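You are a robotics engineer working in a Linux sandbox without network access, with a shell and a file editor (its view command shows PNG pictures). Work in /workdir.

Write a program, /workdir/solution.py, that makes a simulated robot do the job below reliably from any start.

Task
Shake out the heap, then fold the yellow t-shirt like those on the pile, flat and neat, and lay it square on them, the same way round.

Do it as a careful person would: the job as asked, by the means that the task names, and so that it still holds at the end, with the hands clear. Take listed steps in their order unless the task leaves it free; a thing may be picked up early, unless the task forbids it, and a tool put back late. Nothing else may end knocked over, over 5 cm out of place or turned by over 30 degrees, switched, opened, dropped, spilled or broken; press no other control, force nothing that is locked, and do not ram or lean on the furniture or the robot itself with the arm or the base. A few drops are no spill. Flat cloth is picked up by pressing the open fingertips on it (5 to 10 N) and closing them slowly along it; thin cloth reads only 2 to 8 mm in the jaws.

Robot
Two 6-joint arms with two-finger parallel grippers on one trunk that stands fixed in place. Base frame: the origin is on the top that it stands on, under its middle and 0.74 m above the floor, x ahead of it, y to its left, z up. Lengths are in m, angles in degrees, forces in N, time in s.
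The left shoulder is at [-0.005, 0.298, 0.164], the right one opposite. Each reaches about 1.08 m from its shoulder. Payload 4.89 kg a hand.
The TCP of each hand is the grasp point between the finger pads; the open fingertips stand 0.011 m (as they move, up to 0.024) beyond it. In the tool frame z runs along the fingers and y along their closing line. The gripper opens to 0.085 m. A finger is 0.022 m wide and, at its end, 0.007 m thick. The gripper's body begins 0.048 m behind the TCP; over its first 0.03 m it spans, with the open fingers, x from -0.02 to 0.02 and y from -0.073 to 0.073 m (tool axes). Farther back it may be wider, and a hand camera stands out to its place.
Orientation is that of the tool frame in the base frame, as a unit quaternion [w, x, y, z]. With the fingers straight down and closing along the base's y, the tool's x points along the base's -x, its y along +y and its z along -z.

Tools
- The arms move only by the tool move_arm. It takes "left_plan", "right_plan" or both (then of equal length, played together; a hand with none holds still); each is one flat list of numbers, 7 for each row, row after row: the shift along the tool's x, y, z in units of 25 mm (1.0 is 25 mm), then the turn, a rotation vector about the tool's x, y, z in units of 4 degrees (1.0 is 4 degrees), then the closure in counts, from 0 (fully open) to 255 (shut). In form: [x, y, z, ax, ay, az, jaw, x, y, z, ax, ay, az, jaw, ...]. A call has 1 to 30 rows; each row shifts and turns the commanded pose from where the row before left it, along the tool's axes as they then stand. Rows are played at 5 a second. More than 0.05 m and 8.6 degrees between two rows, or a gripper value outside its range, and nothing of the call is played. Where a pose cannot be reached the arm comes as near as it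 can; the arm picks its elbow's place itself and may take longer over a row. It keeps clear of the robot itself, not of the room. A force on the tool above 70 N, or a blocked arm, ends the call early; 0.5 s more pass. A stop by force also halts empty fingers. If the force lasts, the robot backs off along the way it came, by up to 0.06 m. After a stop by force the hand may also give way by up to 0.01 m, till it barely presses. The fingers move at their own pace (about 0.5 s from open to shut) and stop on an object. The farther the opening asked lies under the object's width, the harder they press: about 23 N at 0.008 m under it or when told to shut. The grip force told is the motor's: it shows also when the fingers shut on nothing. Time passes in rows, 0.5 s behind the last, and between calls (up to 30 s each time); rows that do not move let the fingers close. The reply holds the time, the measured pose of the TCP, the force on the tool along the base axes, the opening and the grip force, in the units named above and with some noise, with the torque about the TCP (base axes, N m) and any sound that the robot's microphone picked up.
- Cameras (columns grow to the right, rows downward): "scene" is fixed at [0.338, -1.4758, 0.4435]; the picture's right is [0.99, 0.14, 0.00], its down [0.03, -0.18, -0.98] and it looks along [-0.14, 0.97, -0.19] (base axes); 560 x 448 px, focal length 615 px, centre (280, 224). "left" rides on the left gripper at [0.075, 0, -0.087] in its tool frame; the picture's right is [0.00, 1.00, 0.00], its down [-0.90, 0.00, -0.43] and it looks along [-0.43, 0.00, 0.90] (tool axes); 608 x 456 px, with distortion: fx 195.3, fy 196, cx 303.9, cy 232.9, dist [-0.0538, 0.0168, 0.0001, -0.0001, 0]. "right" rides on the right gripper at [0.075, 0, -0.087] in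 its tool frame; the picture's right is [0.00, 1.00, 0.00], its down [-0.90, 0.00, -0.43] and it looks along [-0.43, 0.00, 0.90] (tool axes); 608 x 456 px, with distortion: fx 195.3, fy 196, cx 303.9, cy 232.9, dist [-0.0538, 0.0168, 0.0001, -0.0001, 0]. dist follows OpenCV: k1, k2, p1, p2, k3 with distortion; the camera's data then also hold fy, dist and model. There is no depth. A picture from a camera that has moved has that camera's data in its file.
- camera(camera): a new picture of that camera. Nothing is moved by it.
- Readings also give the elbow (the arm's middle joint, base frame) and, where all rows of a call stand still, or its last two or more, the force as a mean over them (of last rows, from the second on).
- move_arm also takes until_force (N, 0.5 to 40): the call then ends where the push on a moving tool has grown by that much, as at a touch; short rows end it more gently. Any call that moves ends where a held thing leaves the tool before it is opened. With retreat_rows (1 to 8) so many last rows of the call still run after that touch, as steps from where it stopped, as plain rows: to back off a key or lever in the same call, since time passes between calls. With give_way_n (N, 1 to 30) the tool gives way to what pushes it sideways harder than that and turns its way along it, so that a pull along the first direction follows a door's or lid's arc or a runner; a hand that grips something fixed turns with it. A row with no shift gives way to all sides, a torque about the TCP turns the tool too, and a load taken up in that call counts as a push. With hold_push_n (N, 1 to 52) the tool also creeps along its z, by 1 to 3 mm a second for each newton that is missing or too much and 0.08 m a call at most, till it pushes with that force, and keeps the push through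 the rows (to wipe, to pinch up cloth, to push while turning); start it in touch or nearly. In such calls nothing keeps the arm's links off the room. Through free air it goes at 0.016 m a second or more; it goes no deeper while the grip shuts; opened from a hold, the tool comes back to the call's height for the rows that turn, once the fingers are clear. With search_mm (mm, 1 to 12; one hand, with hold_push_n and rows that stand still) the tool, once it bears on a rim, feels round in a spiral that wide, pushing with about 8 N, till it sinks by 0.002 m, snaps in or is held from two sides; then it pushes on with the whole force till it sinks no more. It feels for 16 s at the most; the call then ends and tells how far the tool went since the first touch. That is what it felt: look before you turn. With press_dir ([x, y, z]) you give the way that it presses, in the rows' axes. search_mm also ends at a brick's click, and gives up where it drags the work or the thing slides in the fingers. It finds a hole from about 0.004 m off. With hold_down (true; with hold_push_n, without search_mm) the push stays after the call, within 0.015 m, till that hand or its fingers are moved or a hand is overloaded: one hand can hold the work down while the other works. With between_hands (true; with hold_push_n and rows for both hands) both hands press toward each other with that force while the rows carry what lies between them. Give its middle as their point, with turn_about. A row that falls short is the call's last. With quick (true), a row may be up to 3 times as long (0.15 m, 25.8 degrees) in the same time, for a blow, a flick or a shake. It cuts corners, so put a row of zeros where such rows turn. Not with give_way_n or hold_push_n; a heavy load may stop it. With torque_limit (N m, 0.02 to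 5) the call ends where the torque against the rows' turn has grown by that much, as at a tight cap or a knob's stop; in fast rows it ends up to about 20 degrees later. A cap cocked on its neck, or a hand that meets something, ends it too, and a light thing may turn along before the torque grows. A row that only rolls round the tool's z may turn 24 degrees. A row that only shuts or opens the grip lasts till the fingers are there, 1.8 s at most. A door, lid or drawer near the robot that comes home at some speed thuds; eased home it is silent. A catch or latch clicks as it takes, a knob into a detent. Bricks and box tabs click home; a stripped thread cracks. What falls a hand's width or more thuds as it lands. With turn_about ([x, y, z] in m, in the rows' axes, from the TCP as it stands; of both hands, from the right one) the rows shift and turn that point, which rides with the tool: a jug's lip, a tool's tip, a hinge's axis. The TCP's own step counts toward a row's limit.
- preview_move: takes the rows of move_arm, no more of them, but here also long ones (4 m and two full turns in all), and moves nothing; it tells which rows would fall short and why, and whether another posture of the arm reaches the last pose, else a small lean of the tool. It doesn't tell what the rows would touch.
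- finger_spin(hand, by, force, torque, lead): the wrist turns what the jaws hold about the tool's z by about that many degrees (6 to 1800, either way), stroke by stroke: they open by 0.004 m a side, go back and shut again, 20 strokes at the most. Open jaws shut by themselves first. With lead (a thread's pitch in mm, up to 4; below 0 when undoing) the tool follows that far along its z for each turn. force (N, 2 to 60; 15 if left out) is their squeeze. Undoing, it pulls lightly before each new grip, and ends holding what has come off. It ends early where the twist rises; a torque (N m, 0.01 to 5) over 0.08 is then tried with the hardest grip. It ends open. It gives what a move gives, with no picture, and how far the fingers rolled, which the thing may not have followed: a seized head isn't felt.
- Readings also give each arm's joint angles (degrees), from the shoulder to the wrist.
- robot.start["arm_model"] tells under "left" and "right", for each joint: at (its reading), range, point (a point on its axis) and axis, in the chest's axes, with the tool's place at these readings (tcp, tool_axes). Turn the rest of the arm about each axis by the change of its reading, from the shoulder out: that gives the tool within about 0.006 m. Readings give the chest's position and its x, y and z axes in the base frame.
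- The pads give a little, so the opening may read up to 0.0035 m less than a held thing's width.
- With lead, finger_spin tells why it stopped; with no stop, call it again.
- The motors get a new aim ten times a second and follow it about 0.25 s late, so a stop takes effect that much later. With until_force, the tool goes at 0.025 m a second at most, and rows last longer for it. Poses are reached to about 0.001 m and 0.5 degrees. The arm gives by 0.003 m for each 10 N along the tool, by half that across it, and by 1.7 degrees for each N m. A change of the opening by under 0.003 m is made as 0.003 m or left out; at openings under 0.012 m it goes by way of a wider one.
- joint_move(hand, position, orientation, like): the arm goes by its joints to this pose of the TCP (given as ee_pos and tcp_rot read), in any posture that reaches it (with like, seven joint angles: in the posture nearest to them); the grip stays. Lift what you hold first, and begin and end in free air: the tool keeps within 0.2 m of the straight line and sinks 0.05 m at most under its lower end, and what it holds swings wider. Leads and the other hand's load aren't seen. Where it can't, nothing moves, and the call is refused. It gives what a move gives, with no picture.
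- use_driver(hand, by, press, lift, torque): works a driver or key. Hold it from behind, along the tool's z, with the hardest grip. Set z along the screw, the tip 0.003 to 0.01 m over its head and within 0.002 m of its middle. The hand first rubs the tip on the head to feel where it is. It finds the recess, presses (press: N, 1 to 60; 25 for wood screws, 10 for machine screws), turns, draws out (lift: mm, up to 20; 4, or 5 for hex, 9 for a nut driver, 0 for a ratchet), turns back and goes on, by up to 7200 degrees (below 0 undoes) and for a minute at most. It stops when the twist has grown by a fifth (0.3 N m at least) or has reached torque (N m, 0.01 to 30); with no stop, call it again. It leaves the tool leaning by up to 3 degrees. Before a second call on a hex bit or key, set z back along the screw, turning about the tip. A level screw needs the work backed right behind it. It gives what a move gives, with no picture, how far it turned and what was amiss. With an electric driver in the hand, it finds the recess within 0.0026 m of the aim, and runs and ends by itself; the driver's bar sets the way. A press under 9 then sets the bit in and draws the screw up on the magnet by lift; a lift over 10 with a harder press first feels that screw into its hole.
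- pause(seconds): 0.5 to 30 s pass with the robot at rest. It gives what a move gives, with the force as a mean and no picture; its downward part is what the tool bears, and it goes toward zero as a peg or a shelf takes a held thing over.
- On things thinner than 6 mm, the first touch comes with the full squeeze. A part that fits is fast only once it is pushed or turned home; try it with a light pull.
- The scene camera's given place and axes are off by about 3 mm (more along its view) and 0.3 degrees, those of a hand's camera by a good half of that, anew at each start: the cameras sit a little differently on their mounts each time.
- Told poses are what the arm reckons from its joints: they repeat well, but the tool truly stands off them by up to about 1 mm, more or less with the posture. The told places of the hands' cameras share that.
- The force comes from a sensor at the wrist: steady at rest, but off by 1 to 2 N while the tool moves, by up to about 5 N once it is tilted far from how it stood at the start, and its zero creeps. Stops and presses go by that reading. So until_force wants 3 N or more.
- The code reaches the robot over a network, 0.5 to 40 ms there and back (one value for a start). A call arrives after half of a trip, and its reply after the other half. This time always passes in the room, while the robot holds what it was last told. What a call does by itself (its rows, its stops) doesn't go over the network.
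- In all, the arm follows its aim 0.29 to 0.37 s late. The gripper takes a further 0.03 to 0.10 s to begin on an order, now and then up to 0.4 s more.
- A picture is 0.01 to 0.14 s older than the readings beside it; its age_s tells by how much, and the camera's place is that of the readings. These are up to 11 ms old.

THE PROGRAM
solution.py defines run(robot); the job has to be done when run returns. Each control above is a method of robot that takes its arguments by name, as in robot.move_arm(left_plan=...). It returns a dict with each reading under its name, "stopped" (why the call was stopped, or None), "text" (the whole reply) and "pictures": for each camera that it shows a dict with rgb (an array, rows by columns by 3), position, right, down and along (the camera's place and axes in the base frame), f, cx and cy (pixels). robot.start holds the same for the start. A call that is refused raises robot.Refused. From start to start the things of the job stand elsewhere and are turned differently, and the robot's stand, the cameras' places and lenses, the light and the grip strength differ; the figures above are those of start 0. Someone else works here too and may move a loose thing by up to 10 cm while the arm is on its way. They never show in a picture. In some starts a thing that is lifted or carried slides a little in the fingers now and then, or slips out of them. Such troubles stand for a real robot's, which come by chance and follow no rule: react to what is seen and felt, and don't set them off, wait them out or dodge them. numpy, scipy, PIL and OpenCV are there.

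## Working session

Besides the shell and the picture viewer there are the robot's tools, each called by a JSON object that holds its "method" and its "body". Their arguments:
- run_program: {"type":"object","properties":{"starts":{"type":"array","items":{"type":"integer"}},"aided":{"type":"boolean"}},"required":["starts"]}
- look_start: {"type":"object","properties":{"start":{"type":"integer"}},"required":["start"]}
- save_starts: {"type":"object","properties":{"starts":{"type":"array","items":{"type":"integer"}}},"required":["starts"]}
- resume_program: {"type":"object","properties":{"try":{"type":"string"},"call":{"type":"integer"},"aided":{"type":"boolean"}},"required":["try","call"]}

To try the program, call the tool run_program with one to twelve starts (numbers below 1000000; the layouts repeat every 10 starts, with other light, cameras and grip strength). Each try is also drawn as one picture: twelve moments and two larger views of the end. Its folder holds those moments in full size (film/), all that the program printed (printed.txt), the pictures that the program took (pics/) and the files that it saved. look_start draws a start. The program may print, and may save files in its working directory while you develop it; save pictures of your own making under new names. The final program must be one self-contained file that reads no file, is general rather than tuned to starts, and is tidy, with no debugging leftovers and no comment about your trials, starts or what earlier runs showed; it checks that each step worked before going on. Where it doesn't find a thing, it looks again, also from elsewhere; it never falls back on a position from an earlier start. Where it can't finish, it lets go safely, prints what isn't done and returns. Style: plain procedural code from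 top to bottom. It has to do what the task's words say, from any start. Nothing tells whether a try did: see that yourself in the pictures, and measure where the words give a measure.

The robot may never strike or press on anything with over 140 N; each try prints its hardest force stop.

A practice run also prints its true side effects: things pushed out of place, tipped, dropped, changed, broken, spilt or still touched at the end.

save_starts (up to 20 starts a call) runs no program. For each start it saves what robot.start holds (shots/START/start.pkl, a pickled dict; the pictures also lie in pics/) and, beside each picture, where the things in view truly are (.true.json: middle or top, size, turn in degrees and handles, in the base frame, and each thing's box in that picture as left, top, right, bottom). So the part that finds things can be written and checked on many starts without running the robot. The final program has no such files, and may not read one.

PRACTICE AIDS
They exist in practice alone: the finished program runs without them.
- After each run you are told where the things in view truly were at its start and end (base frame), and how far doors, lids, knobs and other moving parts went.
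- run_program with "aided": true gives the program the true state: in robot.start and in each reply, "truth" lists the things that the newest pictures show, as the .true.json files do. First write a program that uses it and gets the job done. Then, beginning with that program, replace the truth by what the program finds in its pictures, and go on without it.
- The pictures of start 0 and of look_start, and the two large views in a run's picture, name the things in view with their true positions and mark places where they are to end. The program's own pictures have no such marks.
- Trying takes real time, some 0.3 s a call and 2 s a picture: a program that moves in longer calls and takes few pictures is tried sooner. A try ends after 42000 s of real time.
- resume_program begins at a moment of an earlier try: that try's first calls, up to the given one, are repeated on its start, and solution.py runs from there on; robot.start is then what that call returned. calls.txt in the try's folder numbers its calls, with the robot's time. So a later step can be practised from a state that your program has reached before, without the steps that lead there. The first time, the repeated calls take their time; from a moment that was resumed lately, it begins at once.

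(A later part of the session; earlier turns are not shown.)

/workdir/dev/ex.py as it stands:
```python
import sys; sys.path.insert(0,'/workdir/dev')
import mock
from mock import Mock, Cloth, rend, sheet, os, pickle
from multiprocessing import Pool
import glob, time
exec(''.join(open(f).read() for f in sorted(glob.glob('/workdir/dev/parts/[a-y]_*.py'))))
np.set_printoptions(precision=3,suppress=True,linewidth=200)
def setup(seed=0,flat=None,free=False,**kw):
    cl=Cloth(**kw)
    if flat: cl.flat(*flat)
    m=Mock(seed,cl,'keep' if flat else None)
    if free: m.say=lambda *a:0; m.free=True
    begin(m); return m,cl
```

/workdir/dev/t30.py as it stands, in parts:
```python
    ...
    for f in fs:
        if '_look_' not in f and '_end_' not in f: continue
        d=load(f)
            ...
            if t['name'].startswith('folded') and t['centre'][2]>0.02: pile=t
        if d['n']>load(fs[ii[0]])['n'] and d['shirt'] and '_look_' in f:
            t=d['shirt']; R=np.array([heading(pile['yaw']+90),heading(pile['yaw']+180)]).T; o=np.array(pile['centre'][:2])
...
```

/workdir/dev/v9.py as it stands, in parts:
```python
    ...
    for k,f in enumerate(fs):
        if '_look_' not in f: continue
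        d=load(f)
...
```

```bash
cd /workdir/dev; cat lv.py; cat t35.py; cat build.sh; ls ../runs/016_start66 | head -80
```

```text
"""viewer of the practice logs"""
import vis,glob,pickle,cv2,numpy as np,sys,re
def load(f):
    d=pickle.load(open(f,'rb')); p=d['pic']; p['rgb']=cv2.imdecode(p['png'],1)[:,:,::-1].copy()
    for k in('position','right','down','along'): p[k]=np.array(p[k])
    d['n']=int(re.search(r'log_(\d+)',f).group(1)); d['f']=f
    d['shirt']=next((t for t in d['truth'] or [] if t['name']=='yellow t-shirt'),None); return d
def logs(run,pat='*'): return sorted(glob.glob('/workdir/runs/%s/log_*_%s.pkl'%(run,pat)))
def top(d,box=(0.08,0.7,-0.42,0.22),res=0.002,z=0.005,label='',marks=True):
    x0,x1,y0,y1=box; im=vis.topview(d['pic'],x0,x1,y0,y1,z=z,res=res,grid=False)[:round((x1-x0)/res),:round((y1-y0)/res)].copy()
    t=d['shirt']
    if t and marks:
        for p,n in zip(t['own_corners']+[t['neck']],['H0','H1','S0','S1','N']):
            c=(int((p[1]-y0)/res),int((p[0]-x0)/res)); cv2.circle(im,c,2,(255,0,255),-1); cv2.putText(im,n,(c[0]+3,c[1]),0,0.35,(255,0,255))
    cv2.putText(im,label,(3,12),0,0.45,(0,0,255)); return im
def sheet(f,ims,n):
    h=max(i.shape[0] for i in ims); w=max(i.shape[1] for i in ims); ims=[np.pad(i,((0,h-i.shape[0]),(0,w-i.shape[1]),(0,0))) for i in ims]
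    ims+=[np.zeros_like(ims[0])]*(-len(ims)%n); vis.save(f,np.concatenate([np.concatenate(ims[i:i+n],1) for i in range(0,len(ims),n)],0))
if __name__=='__main__':
    ims=[]
    for run in sys.argv[1:]:
        for f in logs(run,'look_*')[2:]:
            d=load(f)
            if d['pic']['position'][0]>0.3: ims.append(top(d,(0.08,0.7,-0.42,0.2) if d['pic']['position'][1]<0.08 else (0.08,0.7,-0.14,0.48),label='%s #%d'%(run[-2:],d['n'])))
    sheet('/tmp/a.png',ims,6)
"""edges of the strip and of the packet, across the body's middle line"""
from lv import *
from ex import *
draw_pattern(); np.set_printoptions(precision=0)
for run in sys.argv[1:]:
    tr=open('/workdir/runs/%s/trace.txt'%run).read()
    m=re.findall(r'#(\d+)\s+one side \[([^\]]*)\]',tr); s=re.findall(r'#(\d+)\s+strip .* True',tr); p=re.findall(r'#(\d+)\s+packet .* True',tr)
    if not(m and s): continue
    pose=np.array(m[-1][1].split(),float)
    get=lambda n:load(glob.glob('/workdir/runs/%s/log_%03d_look*'%(run,int(n)))[0])
    d=get(s[0]); state['pile']=d['pile']; sh=shirt_in(d['pic']); R=np.array([heading(pose[2]-90),-heading(pose[2])]).T
    P=(sh['points']-pose[:2])@R; st=(0.035,0.07,0.11,0.16,0.22,0.3,0.39)
    lo=np.array([P[abs(P[:,1]-v)<0.004,0].min() for v in st]); hi=np.array([P[abs(P[:,1]-v)<0.004,0].max() for v in st])
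    print(run[-2:],'strip lo',1e3*lo,'hi',1e3*hi,'w',1e3*(hi-lo),'neck',1e3*(np.array(d['shirt']['neck'][:2])-pose[:2])@R)
    if p:
        d=get(p[0]); sh=shirt_in(d['pic']); P=(sh['points']-pose[:2])@R; st=(0.25,0.3,0.35,0.39)
        lo=np.array([P[abs(P[:,1]-v)<0.004,0].min() for v in st]); hi=np.array([P[abs(P[:,1]-v)<0.004,0].max() for v in st])
        print('      packet lo',1e3*lo,'hi',1e3*hi,'w',1e3*(hi-lo),'neck',1e3*(np.array(d['shirt']['neck'][:2])-pose[:2])@R,'fold',1e3*np.array([P[abs(P[:,0]-u)<0.004,1].min() for u in(-.06,0,.06)]),'end %.0f'%(1e3*P[:,1].max()))
#!/bin/sh
# build.sh [settings]: the program, with the practice log if settings are named
cd /workdir/dev; cat parts/[a-f]_*.py > ../solution.py
[ -n "$1" ] && cat $1 z_log.py >> ../solution.py
wc -l ../solution.py
calls.txt
film
film.png
log_002_look_left.pkl
log_004_look_left.pkl
log_006_still_there_left.pkl
log_011_x-lift_and_shake_scene.pkl
log_012_x-lift_and_shake_right.pkl
log_014_x-draw_out_scene.pkl
log_015_x-draw_out_right.pkl
log_017_x-travel_scene.pkl
log_018_x-travel_right.pkl
log_019_look_right.pkl
log_021_x-travel_scene.pkl
log_022_x-travel_right.pkl
log_023_still_there_right.pkl
log_025_x-pinch_right.pkl
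log_027_x-pinch_right.pkl
log_029_x-lay_down_scene.pkl
log_030_x-lay_down_right.pkl
log_032_x-lay_down_scene.pkl
log_033_x-lay_down_right.pkl
log_035_x-lift_and_shake_scene.pkl
log_036_x-lift_and_shake_right.pkl
log_038_x-lay_down_scene.pkl
log_039_x-lay_down_right.pkl
log_041_x-let_go_scene.pkl
log_042_x-let_go_left.pkl
log_043_x-let_go_right.pkl
log_045_look_left.pkl
log_047_still_there_left.pkl
log_049_x-pinch_right.pkl
log_051_x-pinch_right.pkl
log_053_x-lift_and_shake_scene.pkl
log_054_x-lift_and_shake_right.pkl
log_056_x-lay_down_scene.pkl
log_057_x-lay_down_right.pkl
log_059_x-lay_down_scene.pkl
log_060_x-lay_down_right.pkl
log_062_x-let_go_scene.pkl
log_063_x-let_go_left.pkl
log_064_x-let_go_right.pkl
log_066_look_left.pkl
log_068_still_there_left.pkl
log_070_x-pinch_right.pkl
log_072_x-pinch_right.pkl
log_074_x-fold_over_scene.pkl
log_075_x-fold_over_left.pkl
log_076_x-fold_over_right.pkl
log_078_x-let_go_scene.pkl
log_079_x-let_go_left.pkl
log_080_x-let_go_right.pkl
log_082_look_left.pkl
log_084_still_there_left.pkl
log_086_x-pinch_right.pkl
log_088_x-pinch_right.pkl
log_090_x-fold_over_scene.pkl
log_091_x-fold_over_left.pkl
log_092_x-fold_over_right.pkl
log_094_x-let_go_scene.pkl
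log_095_x-let_go_left.pkl
log_096_x-let_go_right.pkl
log_098_look_left.pkl
log_100_still_there_left.pkl
log_102_x-pinch_right.pkl
log_104_x-pinch_right.pkl
log_106_x-fold_over_scene.pkl
log_107_x-fold_over_left.pkl
log_108_x-fold_over_right.pkl
log_110_x-let_go_scene.pkl
log_111_x-let_go_left.pkl
log_112_x-let_go_right.pkl
log_114_look_left.pkl
log_116_look_left.pkl
log_118_still_there_left.pkl
log_120_x-pinch_right.pkl
log_122_x-pinch_right.pkl
log_124_x-pinch_right.pkl
log_126_x-stack_scene.pkl
log_127_x-stack_left.pkl
```

```bash
cd /workdir/dev; sed -i "s/if '_look_' not in f: continue/if '_look_' not in f and '_packet_on_pile_' not in f: continue/" v9.py
sed -i "s/if '_look_' not in f and '_end_' not in f: continue/if '_look_' not in f and '_end_' not in f and '_packet_on_pile_' not in f: continue/; s/d\['shirt'\] and '_look_' in f:/d['shirt'] and ('_look_' in f or '_packet_on_pile_' in f):/" t30.py
python v9.py 016_start{66..77}; python t30.py 016_start{66..77}; python t35.py 016_start{66..77}
```

```text
66 table sides [212. 145. 209. 167.] top 0.044
   #139 corners BR FR FL BL [-99. -79.] [111. -87.] [110.  78.] [-96.  78.] neck [106.  -0.] centre [3. 4.] top 0.083 hem [80. 40.] [ 95. -12.]
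67 table sides [198. 149. 211. 153.] top 0.042
   #201 corners BR FR FL BL [-93. -89.] [103. -93.] [105.  85.] [-92.  71.] neck [110. -18.] centre [-2.  1.] top 0.078 hem [82. 20.] [83. -2.]
68 table sides [205. 159. 211. 165.] top 0.039
   #226 corners BR FR FL BL [-91. -90.] [ 102. -102.] [95. 99.] [-105.   69.] neck [108.  -5.] centre [3. 1.] top 0.077 hem [72. 35.] [ 99. -56.]
69 table sides [212. 150. 208. 166.] top 0.04
   #180 corners BR FR FL BL [-94. -86.] [108. -93.] [105.  92.] [-93.  79.] neck [112.  -8.] centre [4. 6.] top 0.08 hem [87. 37.] [100.  -4.]
70 table sides [203. 159. 204. 166.] top 0.046
   #201 corners BR FR FL BL [-103.  -83.] [100. -88.] [100.  91.] [-102.   82.] neck [106. -13.] centre [-4.  3.] top 0.078 hem [74. 30.] [ 68. -38.]
71 table sides [188. 151. 214. 163.] top 0.046
   #256 corners BR FR FL BL [-97. -82.] [ 94. -92.] [114.  81.] [-103.   78.] neck [112.  -8.] centre [-3.  2.] top 0.08 hem [68. 24.] [ 81. -14.]
72 table sides [210. 150. 214. 166.] top 0.044
   #162 corners BR FR FL BL [-104.  -76.] [105. -87.] [100. 101.] [-95.  89.] neck [106.  -1.] centre [1. 5.] top 0.079 hem [82. 28.] [ 87. -33.]
73 table sides [209. 145. 215. 165.] top 0.045
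   #175 corners BR FR FL BL [-100.  -85.] [113. -83.] [100. 109.] [-107.   77.] neck [112.   4.] centre [-2.  6.] top 0.077 hem [74. 35.] [ 73. -23.]
74 table sides [217. 153. 212. 165.] top 0.04
   #180 corners BR FR FL BL [-94. -85.] [111. -84.] [102.  95.] [-102.   77.] neck [108.  -2.] centre [-1.  2.] top 0.08 hem [72. 24.] [85. -6.]
75 table sides [222. 133. 210. 165.] top 0.041
   #220 corners BR FR FL BL [-94. -82.] [118. -79.] [100.  92.] [-101.   80.] neck [110.  -8.] centre [-1.  3.] top 0.08 hem [79. 30.] [ 90. -39.]
76 table sides [210. 161. 208. 172.] top 0.045
   #288 corners BR FR FL BL [-96. -86.] [ 101. -103.] [102.  90.] [-102.   80.] neck [109.  -9.] centre [-1.  4.] top 0.076 hem [77. 43.] [ 92. -24.]
77 table sides [194. 155. 203. 169.] top 0.038
   #227 corners BR FR FL BL [-84. -88.] [106. -90.] [111.  88.] [-90.  79.] neck [114.   5.] centre [4. 5.] top 0.079 hem [94. 41.] [ 96. -30.]
66 strip lo [-68. -70. -69. -70. -73. -75. -73.] hi [87. 89. 90. 91. 93. 96. 95.] w [155. 159. 160. 161. 166. 171. 168.] neck [6. 4.]
      packet lo [-65. -71. -72. -70.] hi [95. 96. 94. 92.] w [160. 167. 165. 162.] neck [  5. 434.] fold [221. 221. 222.] end 447
67 strip lo [-68. -69. -70. -69. -70. -71. -69.] hi [90. 89. 89. 89. 90. 86. 83.] w [158. 158. 159. 158. 160. 156. 153.] neck [4. 5.]
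      packet lo [-67. -71. -75. -73.] hi [83. 83. 85. 85.] w [150. 154. 159. 158.] neck [ -7. 433.] fold [230. 226. 227.] end 445
68 strip lo [-71. -71. -73. -74. -76. -74. -74.] hi [100.  98.  93.  89.  91.  92.  88.] w [171. 169. 166. 164. 166. 167. 162.] neck [3. 5.]
      packet lo [-71. -77. -78. -80.] hi [85. 92. 92. 88.] w [156. 169. 170. 168.] neck [-12. 423.] fold [218. 217. 216.] end 437
69 strip lo [-78. -78. -78. -78. -78. -74. -71.] hi [87. 89. 89. 89. 89. 91. 95.] w [165. 167. 168. 167. 167. 164. 166.] neck [-2.  8.]
      packet lo [-73. -73. -76. -75.] hi [79. 90. 92. 91.] w [152. 162. 169. 165.] neck [ -2. 438.] fold [219. 219. 221.] end 443
70 strip lo [-78. -81. -81. -81. -79. -78. -67.] hi [92. 93. 93. 92. 93. 95. 96.] w [170. 174. 175. 173. 172. 172. 163.] neck [-8.  1.]
      packet lo [-82. -78. -79. -73.] hi [81. 93. 95. 97.] w [162. 171. 174. 170.] neck [ -3. 429.] fold [226. 220. 218.] end 444
71 strip lo [-71. -71. -74. -74. -76. -76. -74.] hi [87. 88. 87. 85. 85. 87. 82.] w [158. 159. 161. 159. 160. 163. 157.] neck [15.  7.]
      packet lo [-75. -76. -80. -77.] hi [84. 84. 81. 76.] w [158. 159. 161. 153.] neck [ -1. 436.] fold [227. 224. 231.] end 452
72 strip lo [-72. -74. -76. -77. -79. -84. -83.] hi [87. 88. 89. 88. 88. 93. 96.] w [159. 162. 165. 165. 167. 177. 179.] neck [-2. 11.]
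      packet lo [-82. -84. -84. -83.] hi [81. 90. 91. 89.] w [163. 174. 175. 172.] neck [  0. 433.] fold [219. 217. 217.] end 439
73 strip lo [-67. -67. -69. -73. -78. -77. -76.] hi [92. 92. 91. 91. 91. 92. 90.] w [159. 159. 160. 164. 169. 169. 166.] neck [-4.  5.]
      packet lo [-72. -79. -79. -77.] hi [81. 87. 87. 86.] w [153. 166. 166. 163.] neck [-11. 438.] fold [224. 221. 221.] end 444
74 strip lo [-72. -74. -74. -74. -76. -74. -75.] hi [92. 91. 90. 91. 91. 92. 90.] w [164. 165. 164. 165. 167. 166. 166.] neck [8. 8.]
      packet lo [-70. -62. -75. -75.] hi [85. 92. 91. 89.] w [155. 154. 166. 164.] neck [  2. 440.] fold [223. 222. 224.] end 449
75 strip lo [-61. -64. -67. -67. -72. -75. -78.] hi [90. 90. 88. 88. 89. 91. 92.] w [151. 154. 155. 155. 162. 166. 170.] neck [0. 8.]
      packet lo [-71. -75. -76. -75.] hi [84. 92. 93. 94.] w [155. 167. 169. 168.] neck [-14. 435.] fold [228. 229. 228.] end 448
76 strip lo [-74. -75. -77. -77. -78. -82. -84.] hi [93. 95. 95. 94. 94. 95. 90.] w [167. 170. 172. 171. 172. 177. 175.] neck [10.  9.]
      packet lo [-78. -80. -82. -81.] hi [96. 98. 96. 92.] w [174. 178. 178. 173.] neck [  2. 440.] fold [225. 222. 222.] end 447
77 strip lo [-79. -80. -80. -80. -81. -76. -69.] hi [91. 92. 91. 90. 91. 92. 95.] w [170. 173. 171. 170. 173. 168. 164.] neck [ 9. 12.]
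      packet lo [-77. -76. -77. -79.] hi [87. 91. 91. 88.] w [165. 167. 167. 167.] neck [ 12. 425.] fold [229. 218. 218.] end 434
```

View /tmp/c.png

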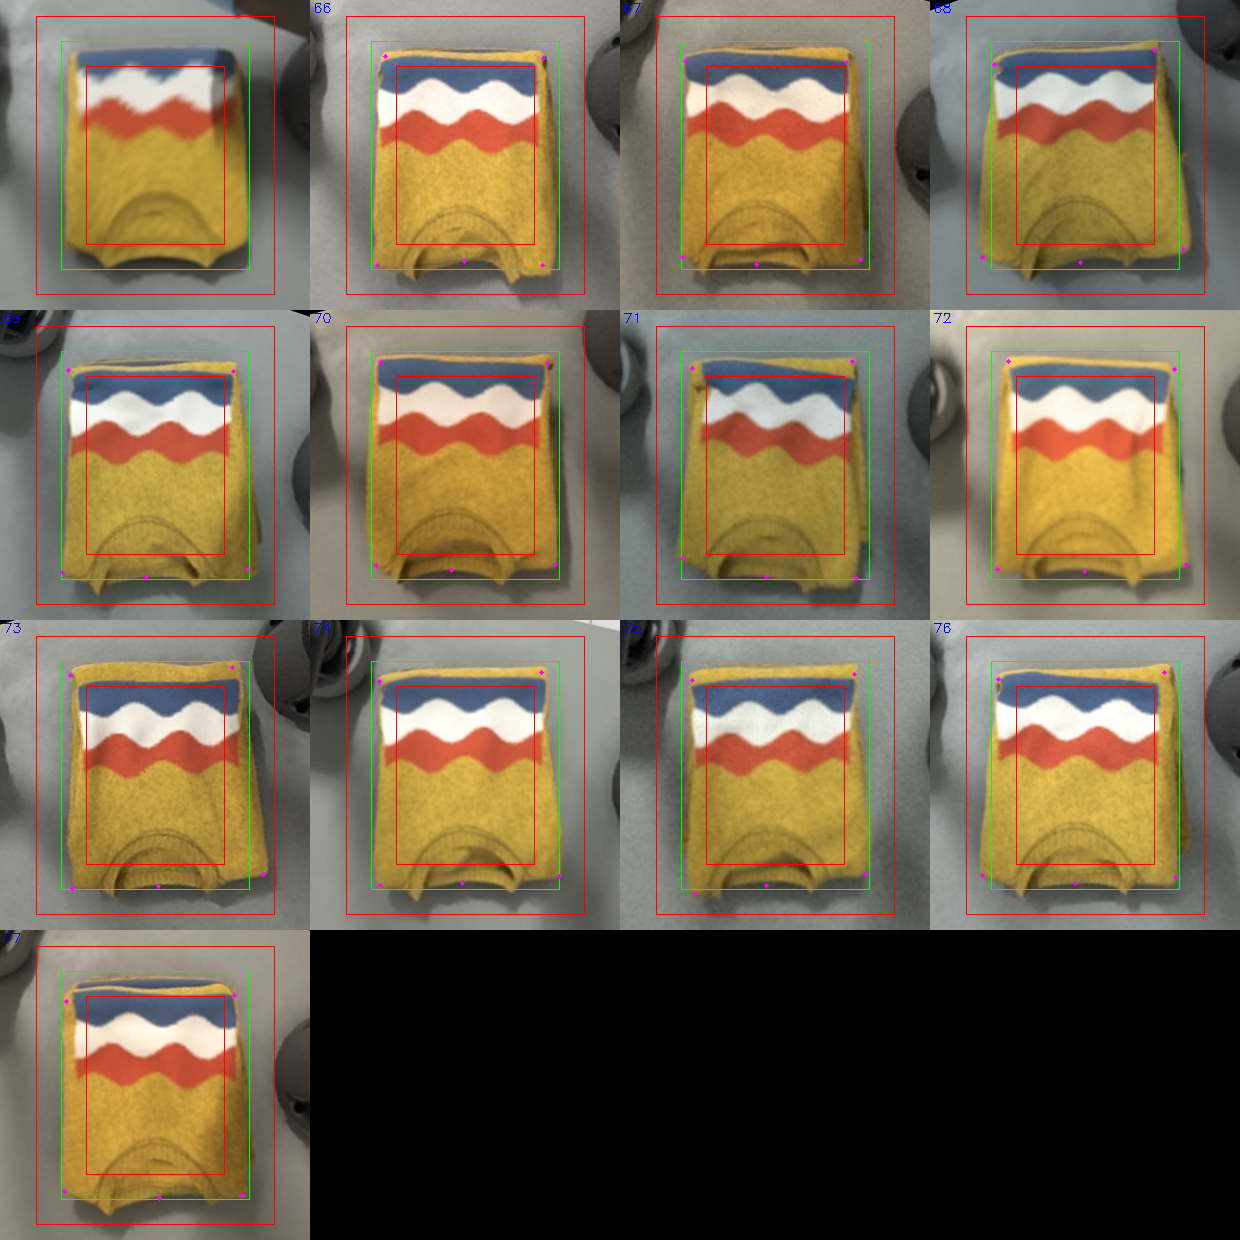

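```bash
cd /workdir/runs; ls 016_start68/film; ls 016_start68 | grep -v log_; tail -30 016_start68/printed.txt; python -c "
from PIL import Image
import glob
for f in sorted(glob.glob('016_start68/film/*')): print(f, Image.open(f).size)
print(Image.open('016_start68/film.png').size)"
```

```text
00_0s.png
01_31s.png
02_52s.png
03_83s.png
04_111s.png
05_134s.png
06_153s.png
07_187s.png
08_226s.png
09_253s.png
10_284s.png
11_290s.png
calls.txt
film
film.png
pics
printed.txt
solution.py
trace.txt
{}
016_start68/film/00_0s.png (640, 400)
016_start68/film/01_31s.png (640, 400)
016_start68/film/02_52s.png (640, 400)
016_start68/film/03_83s.png (640, 400)
016_start68/film/04_111s.png (640, 400)
016_start68/film/05_134s.png (640, 400)
016_start68/film/06_153s.png (640, 400)
016_start68/film/07_187s.png (640, 400)
016_start68/film/08_226s.png (640, 400)
016_start68/film/09_253s.png (640, 400)
016_start68/film/10_284s.png (640, 400)
016_start68/film/11_290s.png (640, 400)
(1280, 1000)
```

View /workdir/runs/016_start68/film.png

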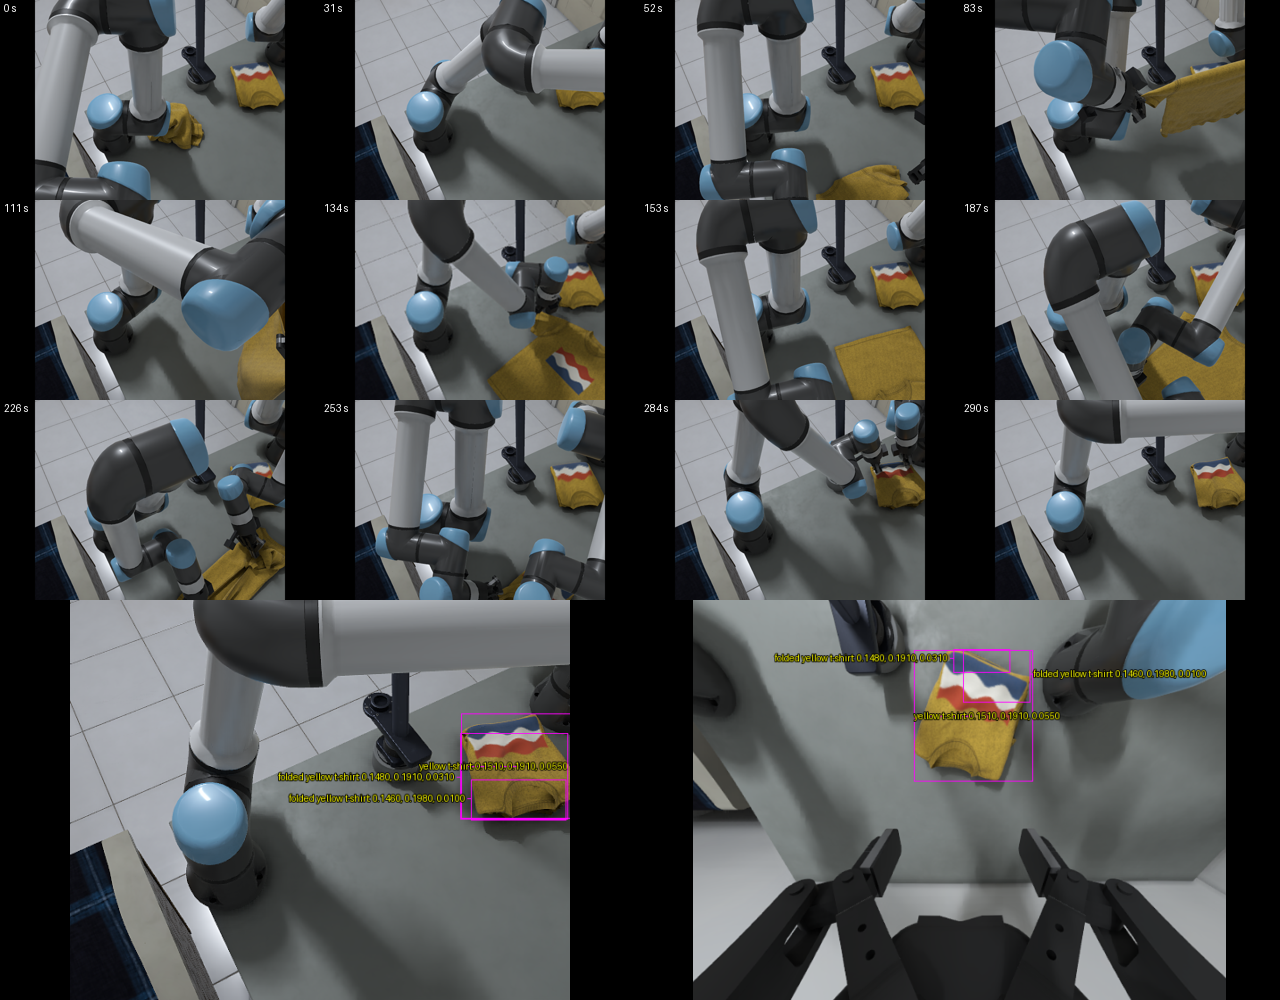

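```bash
cd /workdir/dev; cat parts/a_head.py parts/b_plan.py parts/c_move.py
```

```text
"""Shake out a heaped t-shirt, fold it like those on the pile and lay it on them."""
import itertools

import cv2
import numpy as np
from scipy import ndimage, optimize, stats
from scipy.spatial.transform import Rotation

# Hand 0 is the left one, hand 1 the right one.  A pose is [x, y, z, yaw, lean, roll, gap]:
# the point between the fingertips, the turn about the vertical, the tilt along the closing
# line, the tilt about the closing line and the opening.
HANDS = ("left", "right")
SIDE = (1.0, -1.0)
UP = np.array([0.0, 0.0, 1.0])
FINGERS_DOWN = np.diag([-1.0, 1.0, -1.0])
WALL_X = 0.70

# The table's top as a grid of cells.
CELL = 0.002
GRID = np.stack(np.meshgrid(np.arange(-0.07, 0.696, CELL), np.arange(-0.47, 0.55, CELL), indexing="ij"), -1)
PILE_TOP = 0.042

# Half of the shirt's pattern: across from its middle, and down from the top of its collar.
NECK, SHOULDER, SLEEVE = (0.055, 0.0), (0.17, 0.055), (0.247, 0.11)
CUFF, ARMPIT, HEM = (0.197, 0.176), (0.16, 0.17), (0.153, 0.424)
FOLD_LINES = [(53, 0.2), (127, 0.2), (0, 0), (180, 0), (27, 0.046), (153, 0.046), (-90, -0.11)]
PATTERN_ORIGIN = np.array([0.3, -0.17])

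# Where the shirt is spread for folding (x, y, the collar's heading), and how its edges are pinched.
SPREAD_POSE, WORK_SPOT = np.array([0.365, 0.11, 102.0]), (0.41, -0.1)
GAP, BITE, PRESS, STROKE, LAY_HEIGHT = 0.04, 0.025, 0.001, 0.025, 0.008

# The spans between two far ends of the shirt, and the areas that it covers as a heap, with its hem out, open and flat.
LONG_SPAN, LONGEST_SPAN = 0.435, 0.53
HEAP_AREA, HEM_AREA, OPEN_AREA, FLAT_AREA = 0.06, 0.092, 0.115, 0.134

# When to give up: failed steps, seconds for spreading the shirt, and corrections of its place on the pile.
SETBACKS, PATIENCE, CORRECTIONS = 15, 750, 2

# The way of two held ends in a lay: the share of their turn that is done, their middle, their height and roll.
ENDS_WAY = [(0.5, (0.42, 0.0), 0.32, -15), (1, (0.29, -0.04), 0.43, -20), (1, (0.24, -0.04), 0.33, -20),
            (1, (0.4, -0.08), 0.17, -15), (1, (0.545, -0.11), 0.02, -10)]

# The hem's way in a lay: the share of its turn that is done, its distance from the collar's place and its height.
HEM_WAY = [(0.5, 0.2, 0.47), (0.75, 0.2, 0.46), (1, 0.2, 0.42), (1, 0, 0.22), (1, -0.04, 0.44), (1, -0.04, 0.4),
           (1, 0.06, 0.365), (1, 0.14, 0.305), (1, 0.235, 0.21), (1, 0.345, 0.088), (1, HEM[1] - BITE, LAY_HEIGHT)]

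# For each side's fold, at the sleeve and at the hem: its line beyond the pile's half width, and the height to let go at.
SIDE_FOLDS = {-1: ((-0.008, 0.007), (0.02, 0.014)), 1: ((-0.006, -0.004), (0.03, 0.014))}

# For the fold in half: the fingers' opening, how far in they pinch, an allowance for the bend and the height to let go at.
HALF_FOLD = (0.06, 0.046, 0.026, 0.022)

# The folded shirt's size beyond the pile's.  It is folded a little narrower, since it spreads when it is carried.
SIZE_MARGINS, SIZE_TOLERANCE = {"width": -0.007, "length": 0.007}, 0.021

# How the folded shirt is pinched, and the way of its held edge over the pile, in hanging lengths back and up.
PACKET_GAP, PACKET_BITE, PACKET_LEAD = 0.055, 0.01, 0.033
PACKET_LANES = [(0.068, -0.068), (0.055, -0.07), (0.07, -0.055)]
PACKET_WAY = [(-0.18, 1.12), (-0.075, 0.98), (0.245, 0.84), (0.525, 0.6), (0.805, 0.32), (1.025, 0.09)]

# The arms and the camera mast as capsules.
LINK_RADII = np.array([0.081, 0.09, 0.054, 0.078, 0.04, 0.057, 0.036, 0.038, 0.016, 0.018, 0.018, 0.009])
MAST = np.array([[[0.005, 0.0, 0.1], [-0.187, 0.007, 0.9]],
                 [[0.0, 0.003, 0.0], [0.0, 0.003, 0.018]],
                 [[-0.03, 0.0, 0.08], [0.0, 0.0, 0.08]]])
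MAST_RADII = np.array([0.019, 0.063, 0.038])
ROOM = 0.035

# How far the planner may shift each number of a pose.
FIXED = (0, 0, 0, 0, 0, 0)
ON_CLOTH = (0, 0, 0, 0, 0, 6)
ON_END = (0, 0, 0, 15, 0, 6)
SET_DOWN = (0, 0, 0, 8, 8, 12)
SQUARELY = (0, 0, 0, 8, 15, 20)
CARRY = (0, 0, 0, 30, 25, 25)
LOOSE = (0.02, 0.02, 0.01, 30, 25, 25)
VIEW = (0.02, 0.02, 0.02, 10, 5, 5)
FREE = (0.08, 0.08, 0.05, 40, 25, 25)

state = {}


def unit(v):
    return v / (np.linalg.norm(v, axis=-1, keepdims=True) + 1e-12)


def dot(a, b):
    return np.einsum("...i,...i", a, b)


def heading(degrees):
    return np.array([np.cos(np.radians(degrees)), np.sin(np.radians(degrees))])


def bearing(v):
    return np.degrees(np.arctan2(v[1], v[0]))


def wrap(degrees):
    return (degrees + 180) % 360 - 180


def nearest_way(axis, rough):
    """Of the two headings along an axis, the one that is nearer to the rough one."""
    return rough + wrap(2 * (axis - rough)) / 2


class Trouble(Exception):
    """A step did not work."""


class OutOfReach(Trouble):
    """The hands cannot get to where a step needs them."""


def check(good, otherwise):
    if not good:
        raise Trouble(otherwise)


# ---------------------------------------------------------------- planning

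def finger_reach(gap):
    """How far the fingertips stand beyond the TCP at this opening."""
    return np.sqrt(0.0568 ** 2 - (gap / 2 - 0.0054) ** 2) - 0.0325


def tool_frame(poses):
    """TCP positions and rotation matrices of poses."""
    angles = poses[..., [3, 5, 4]].reshape(-1, 3)
    turn = Rotation.from_euler("ZYX", angles, degrees=True).as_matrix() @ FINGERS_DOWN
    turn = turn.reshape(poses.shape[:-1] + (3, 3))
    return poses[..., :3] - turn[..., 2] * finger_reach(poses[..., 6:]), turn


def arm_links(hand, poses):
    """The ends of an arm's links, and how far it is from the limits of its joints."""
    tcp, turn = tool_frame(poses)
    x, y, z = turn[..., 0], turn[..., 1], turn[..., 2]
    base = np.array([0.06, 0.42 * SIDE[hand], 0.164]) + 0 * tcp
    wrist = tcp - 0.242 * z
    out = wrist - base
    radius = np.hypot(out[..., 0], out[..., 1])
    pan = np.arctan2(out[..., 1], out[..., 0]) + SIDE[hand] * np.arcsin(np.minimum(0.134 / radius, 1))
    inward = SIDE[hand] * np.stack([np.sin(pan), -np.cos(pan), 0 * pan], -1)
    crossed = SIDE[hand] * np.cross(inward, z)
    back = -unit(crossed)
    knuckle = wrist + 0.1 * back
    forearm_end = knuckle - 0.134 * inward
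    span = np.linalg.norm(forearm_end - base, axis=-1, keepdims=True)
    way = (forearm_end - base) / span
    along = (0.425 ** 2 - 0.392 ** 2 + span ** 2) / (2 * span)
    rise = np.sqrt(np.maximum(0.425 ** 2 - along ** 2, 0))
    elbow = base + way * along + rise * SIDE[hand] * np.cross(inward, way)
    spread, tips = (0.035 + 0.4 * poses[..., 6:]) * y, (0.002 + 0.5 * poses[..., 6:]) * y
    links = [(base * [1, 1, 0], base + 0.019 * UP), (base + 0.012 * inward, base + 0.14 * inward),
             (base + 0.139 * inward, elbow + 0.139 * inward), (elbow + 0.179 * inward, elbow + 0.023 * inward),
             (elbow, forearm_end), (forearm_end, forearm_end + 0.109 * inward), (knuckle + 0.031 * back, wrist),
             (wrist - 0.029 * z, tcp - 0.119 * z), (tcp + 0.079 * x - 0.1 * z, tcp + 0.06 * x - 0.11 * z),
             (tcp - 0.042 * x - 0.093 * z + 0.01 * y, tcp - 0.042 * x - 0.093 * z - 0.01 * y),
             (tcp - 0.064 * z + spread, tcp - 0.064 * z - spread), (tcp + 0.012 * z + tips, tcp + 0.012 * z - tips)]
    twist = np.degrees(pan) - poses[..., 3]
    spin = twist + wrap(np.degrees(np.arctan2(dot(np.cross(back, x), z), dot(back, x))) - twist)
    limits = [0.812 - span[..., 0], span[..., 0] - 0.15, radius - 0.135,
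              0.3 * (np.linalg.norm(crossed, axis=-1) - 0.2), 0.003 * (175 - np.abs(spin))]
    return np.stack([np.stack(link, -2) for link in links], -3), limits


def capsule_gaps(first, first_radii, second, second_radii):
    """For each capsule of the first set, the room between it and the second set."""
    u = first[..., :, None, 1, :] - first[..., :, None, 0, :]
    v = second[..., None, :, 1, :] - second[..., None, :, 0, :]
    w = first[..., :, None, 0, :] - second[..., None, :, 0, :]
    uu, uv, vv, uw, vw = dot(u, u), dot(u, v), dot(v, v), dot(u, w), dot(v, w)
    s = np.clip((uv * vw - vv * uw) / (uu * vv - uv * uv + 1e-12), 0, 1)
    t = np.clip((uv * s + vw) / vv, 0, 1)
    s = np.clip((uv * t - uw) / uu, 0, 1)
    between = w + u * s[..., None] - v * t[..., None]
    return (np.sqrt(dot(between, between)) - second_radii).min(-1) - first_radii


def clearances(poses):
    """Room left, in metres, to everything that limits a pair of poses; more is counted where less will do."""
    arms, room = [], []
    for hand in (0, 1):
        links, limits = arm_links(hand, poses[..., hand, :])
        arms.append(links)
        room += limits
        room.append(capsule_gaps(links[..., 2:, :, :], LINK_RADII[2:], MAST, MAST_RADII).min(-1) + 0.018)
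        room.append(capsule_gaps(links[..., 5:, :, :], LINK_RADII[5:], links[..., :3, :, :], LINK_RADII[:3]).min(-1) + 0.018)
        room.append((WALL_X + 0.01 - links[..., 0].max(-1) - LINK_RADII).min(-1))
        room.append((links[..., 2:-1, :, 2].min(-1) - LINK_RADII[2:-1]).min(-1) + 0.02)
    between = capsule_gaps(arms[0], LINK_RADII, arms[1], LINK_RADII) + 0.006
    return np.concatenate([np.stack(room, -1), between], -1)


def plan(keys, freedom):
    """Shift the key poses within their freedom till the path between them is clear.

    Returns the new keys, the least clearance and the cost.
    """
    keys, freedom = np.array(keys, float), np.array(freedom, float)
    size = np.abs(np.diff(keys, axis=0))[..., :6] / [0.06, 0.06, 0.06, 20, 12, 12]
    places = np.concatenate([[0]] + [i + np.linspace(0, 1, int(s.max()) + 2)[1:] for i, s in enumerate(size)])
    blend = np.maximum(1 - np.abs(places[:, None] - np.arange(len(keys))), 0)
    nudge = np.tile([0.001, 0.001, 0.001, 0.3, 0.3, 0.3], 2)
    probes = np.pad(np.vstack([np.zeros(12), np.diag(nudge)]).reshape(13, 1, 2, 6), [(0, 0)] * 3 + [(0, 1)])
    index = np.arange(len(keys))
    smooth = np.linalg.cholesky(0.8 ** np.abs(index[:, None] - index))
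    basis = np.einsum("kc,kj->kjc", freedom.reshape(-1, 12), smooth)
    weights = np.zeros((len(keys), 12))
    best = None
    for _ in range(14):
        shifted = keys.copy()
        shifted[..., :6] += np.einsum("kjc,jc->kc", basis, weights).reshape(-1, 2, 6)
        room = clearances(np.einsum("sk,khc->shc", blend, shifted) + probes)
        lack = np.maximum(ROOM - room[0], 0) / 0.003
        cost = (lack ** 2).sum() + (weights ** 2).sum()
        if best is None or cost < best[2]:
            best = shifted, room[0].min(), cost
        if not lack.any():
            break
        sample, item = np.nonzero(lack)
        slope = (room[1:, sample, item] - room[0, sample, item]).T / nudge / 0.003
        jacobian = np.einsum("mc,mk,kjc->mjc", slope, blend[sample], basis, optimize=True).reshape(len(sample), -1)
        normal = jacobian.T @ jacobian + 4 * np.eye(weights.size)
        step = np.linalg.solve(normal, jacobian.T @ lack[sample, item] - weights.ravel())
        weights += step.reshape(-1, 12) * 0.8 / max(0.8, np.abs(step).max())
    return best


def pose_at(point, z, yaw, lean=0.0, roll=0.0, gap=0.0):
    return np.array([point[0], point[1], z, yaw, lean, roll, gap])


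def parked(hand, visited=None):
    """A pose out of the way, and farther off if the other hand visits places near this arm's foot."""
    if visited is not None and np.linalg.norm(visited[:, :2] - [0.06, 0.42 * SIDE[hand]], axis=1).min() < 0.4:
        return pose_at((0.17, 0.84 * SIDE[hand]), 0.35, 30 * SIDE[hand], gap=0.04)
    return pose_at((0.42, 0.54 * SIDE[hand]), 0.28, -25 * SIDE[hand], gap=0.04)


def variants(hand, stroke):
    """The same stroke of the fingertips with the hand either way round, within the wrist's turn."""
    found = []
    for sign in (1, -1):
        poses = np.array(stroke)
        poses[:, 3] += 90 * (1 - sign)
        poses[:, 4:6] *= sign
        if state["holding"][hand]:
            poses[:, 3] += 360 * round((state["poses"][hand, 3] - poses[0, 3]) / 360)
            if abs(poses[0, 3] - state["poses"][hand, 3]) <= 90:
                poses[0] = state["poses"][hand]
                return [poses]
        else:
            middle = (poses[:, 3].max() + poses[:, 3].min()) / 2 + 45 * SIDE[hand]
            poses[:, 3] += wrap(middle) - middle
            found.append(poses)
    return found


def choose(options, freedom, either_way=True):
    """Plan the options, each a {hand: stroke}, till one is good; return it with its key poses.

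    A hand without a stroke keeps out of the way, or stays where it is if it holds the shirt.
    """
    best = None
    for option in options:
        strokes, allowed = [], []
        for hand in (0, 1):
            if hand in option:
                strokes.append(variants(hand, option[hand]) if either_way else [option[hand]])
                allowed.append([FIXED if state["holding"][hand] else freedom[0]] + freedom[1:])
            elif state["holding"][hand]:
                strokes.append([[state["poses"][hand]] * len(freedom)])
                allowed.append([FIXED] * len(freedom))
            else:
                strokes.append([[parked(hand, np.array(option[1 - hand]))] * len(freedom)])
                allowed.append([FREE] * len(freedom))
        for left, right in itertools.product(*strokes):
            keys, room, cost = plan(np.stack([left, right], 1), np.stack(allowed, 1))
            if best is None or cost < best[0]:
                best = cost, room, option, keys
        if best[0] < 8:
            break
    if best is None or best[1] < 0.02:
        raise OutOfReach("the hands cannot get there")
    return best[2], best[3]


# ---------------------------------------------------------------- moving

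def take_readings(reply):
    state["reply"] = reply
    for hand, name in enumerate(HANDS):
        w, x, y, z = reply[name + "_tcp_rot"]
        turn = Rotation.from_quat([x, y, z, w]).as_matrix()
        yaw, roll, lean = Rotation.from_matrix(turn @ FINGERS_DOWN).as_euler("ZYX", degrees=True)
        pose = state["poses"][hand]
        pose[:3] = np.array(reply[name + "_ee_pos"]) + turn[:, 2] * finger_reach(pose[6])
        joints = reply[name + "_joint angles"]
        twist = SIDE[hand] * (joints[6] - joints[0])
        pose[3:6] = twist + wrap(yaw - twist), lean, roll


def play(rows, hands, **options):
    """One call of move_arm through these poses."""
    limit = 3 if options.get("quick") else 1
    plans = {}
    for hand in hands:
        place, turn = tool_frame(state["poses"][hand])
        numbers = []
        for goal, goal_turn, gap in zip(*tool_frame(rows[:, hand]), rows[:, hand, 6]):
            shift = turn.T @ (goal - place)
            spin = Rotation.from_matrix(turn.T @ goal_turn).as_rotvec(degrees=True)
            shift *= min(1, 0.0498 * limit / (np.linalg.norm(shift) + 1e-9))
            spin *= min(1, 8.55 * limit / (np.linalg.norm(spin) + 1e-9))
            numbers += [*(shift / 0.025).tolist(), *(spin / 4).tolist(), int(round(255 * (1 - gap / 0.085)))]
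            place, turn = place + turn @ shift, turn @ Rotation.from_rotvec(spin, degrees=True).as_matrix()
        plans[HANDS[hand] + "_plan"] = numbers
        state["poses"][hand, 6] = rows[-1, hand, 6]
    take_readings(state["robot"].move_arm(**plans, **options))
    return state["reply"]["stopped"]


def follow(keys, step=0.047, hands=(0, 1), **options):
    """Move through the key poses, at most one step (m) a row.  Tells whether a touch ended it."""
    hands, rows, last = list(hands), [], state["poses"]
    for key, length in zip(keys, np.broadcast_to(step, len(keys))):
        places, turns = tool_frame(last + (key - last) * np.linspace(0, 1, 9)[:, None, None])
        way = np.linalg.norm(np.diff(places, axis=0), axis=-1)[:, hands].max()
        cosine = ((turns[1:] * turns[:-1]).sum((-1, -2))[:, hands].min() - 1) / 2
        count = max(1, int(np.ceil(8 * max(way / length, np.degrees(np.arccos(min(cosine, 1))) / (16 if options.get("quick") else 8.3)))))
        for i in range(1, count + 1):
            rows.append(last + (key - last) * i / count)
            rows[-1][:, 6] = key[:, 6]
        last = key
    for part in np.array_split(np.array(rows), (len(rows) + 29) // 30):
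        stopped = play(part, hands, **options)
        for hand in (0, 1):
            if state["holding"][hand] and part[-1, hand, 6] == 0 and not has_cloth(hand):
                raise Trouble("the shirt slipped out of the %s hand" % HANDS[hand])
        if stopped and "until_force" in options:
            return True
        if stopped:
            raise Trouble(stopped)
    if np.abs(state["poses"] - keys[-1])[hands, :3].max() > 0.04:
        raise Trouble("a hand did not get to its place")
    return False


def has_cloth(hand):
    return 0.0008 < state["reply"][HANDS[hand] + "_opening"] < 0.03


def travel(goal):
    """Go to a pair of poses through free air, round the other arm if need be."""
    start = state["poses"].copy()
    freedom = [[FIXED] * 2] + [[CARRY if held else FREE for held in state["holding"]]] * 2 + [[FIXED] * 2]
    best = None
    for detour in ((), (0,), (1,), (0, 1)):
        keys = start + (goal - start) * np.array([0, 0.3, 0.7, 1])[:, None, None]
        keys[1:, :, 6] = goal[:, 6]
        for hand in (0, 1):
            if not state["holding"][hand]:
                keys[1:3, hand, 2] = np.maximum(keys[1:3, hand, 2], 0.14)
                if hand in detour:
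                    keys[1:3, hand, :3] = (keys[1:3, hand, :3] + parked(hand)[:3]) / 2
        result = plan(keys, freedom)
        if best is None or result[1] > best[1]:
            best = result
        if best[1] > 0.028:
            break
    if best[1] < min(0.012, clearances(start).min() - 0.005):
        raise OutOfReach("there is no clear way for the arms")
    follow(best[0][1:], step=0.07, quick=True)


def pinch(key, hands, thick=False):
    """Press the open fingertips on the cloth at this pose and shut them along it, wider if they take none."""
    key, empty = key.copy(), list(hands)
    key[hands, 2] += 0.011 * np.abs(np.sin(np.radians(key[hands, 5]))) - PRESS
    for _ in range(3):
        above, shut = key.copy(), key.copy()
        above[empty, 2] += 0.035 if thick else 0.012
        shut[empty, 6] = 0
        if thick:
            follow([above], hands=empty)
            follow([key - [0, 0, 0.004, 0, 0, 0, 0]], hands=empty, until_force=5)
            shut[empty, :6] = state["poses"][empty, :6]
            play(np.linspace(state["poses"], shut, 4)[[0, 0, 0, 1, 2, 3]], empty, hold_push_n=7)
        else:
            follow([above, key], step=(0.047, 0.007), hands=empty)
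            state["poses"][empty] = key[empty]  # Rows go on from the pose asked for, not from where the table stopped it.
            play(np.linspace(key, shut, 4)[1:], empty)
            state["poses"][empty] = shut[empty]
        for hand in empty:
            state["holding"][hand] = has_cloth(hand)
        empty = [hand for hand in empty if not has_cloth(hand)]
        if not empty:
            return
        follow([state["poses"] + [0, 0, 0.015, 0, 0, 0, 0]], hands=empty)
        key[empty, 2] -= 0.001
        key[empty, 6] = np.minimum(key[empty, 6] + 0.02, 0.08)
    raise Trouble("the fingers took no cloth")


def let_go(hands, onward=None):
    """Open a little and draw the fingers away, first a short way onward to stroke the edge flat."""
    opened = state["poses"].copy()
    opened[hands, 6] = [0.016 + state["reply"][HANDS[hand] + "_opening"] for hand in hands]
    back = -tool_frame(opened)[1][hands, :, 2]
    away = opened.copy()
    away[hands, :3] += 0.03 * back if onward is None else np.append(STROKE * heading(onward), 0.002)
    clear = away.copy()
    clear[hands, :3] += 0.01 * back + 0.05 * UP
    for hand in hands:
        state["holding"][hand] = False
    freedom = [[allowed if hand in hands else FIXED for hand in (0, 1)] for allowed in (FIXED, SET_DOWN, CARRY)]
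    follow(plan([opened, away, clear], freedom)[0], step=(0.02, 0.015, 0.04), hands=hands)


def lift_and_shake(keys, hands):
    low = keys[-1].copy()
    low[hands, 2] -= 0.07
    follow([*keys, keys[-1], low, keys[-1], low, keys[-1]], step=0.08, quick=True)


def spacing(poses):
    return np.linalg.norm(poses[..., 0, :3] - poses[..., 1, :3], axis=-1)


def spaced(keys, width):
    """These key poses with the fingertips of the two hands this far apart."""
    keys = np.array(keys)
    middle = keys[:, :, :3].mean(1, keepdims=True)
    keys[:, :, :3] = middle + unit(keys[:, :, :3] - middle) * width / 2
    return keys


def begin(robot):
    state.update(robot=robot, holding=[False, False], poses=np.zeros((2, 7)), spot=None, lays=[], face_up=False,
                 setbacks=0, corrections=0, spread=None, packet=None, undone="the pile was not found")
    state["poses"][:, 6] = [min(robot.start[name + "_opening"], 0.085) for name in HANDS]
    take_readings(robot.start)
```

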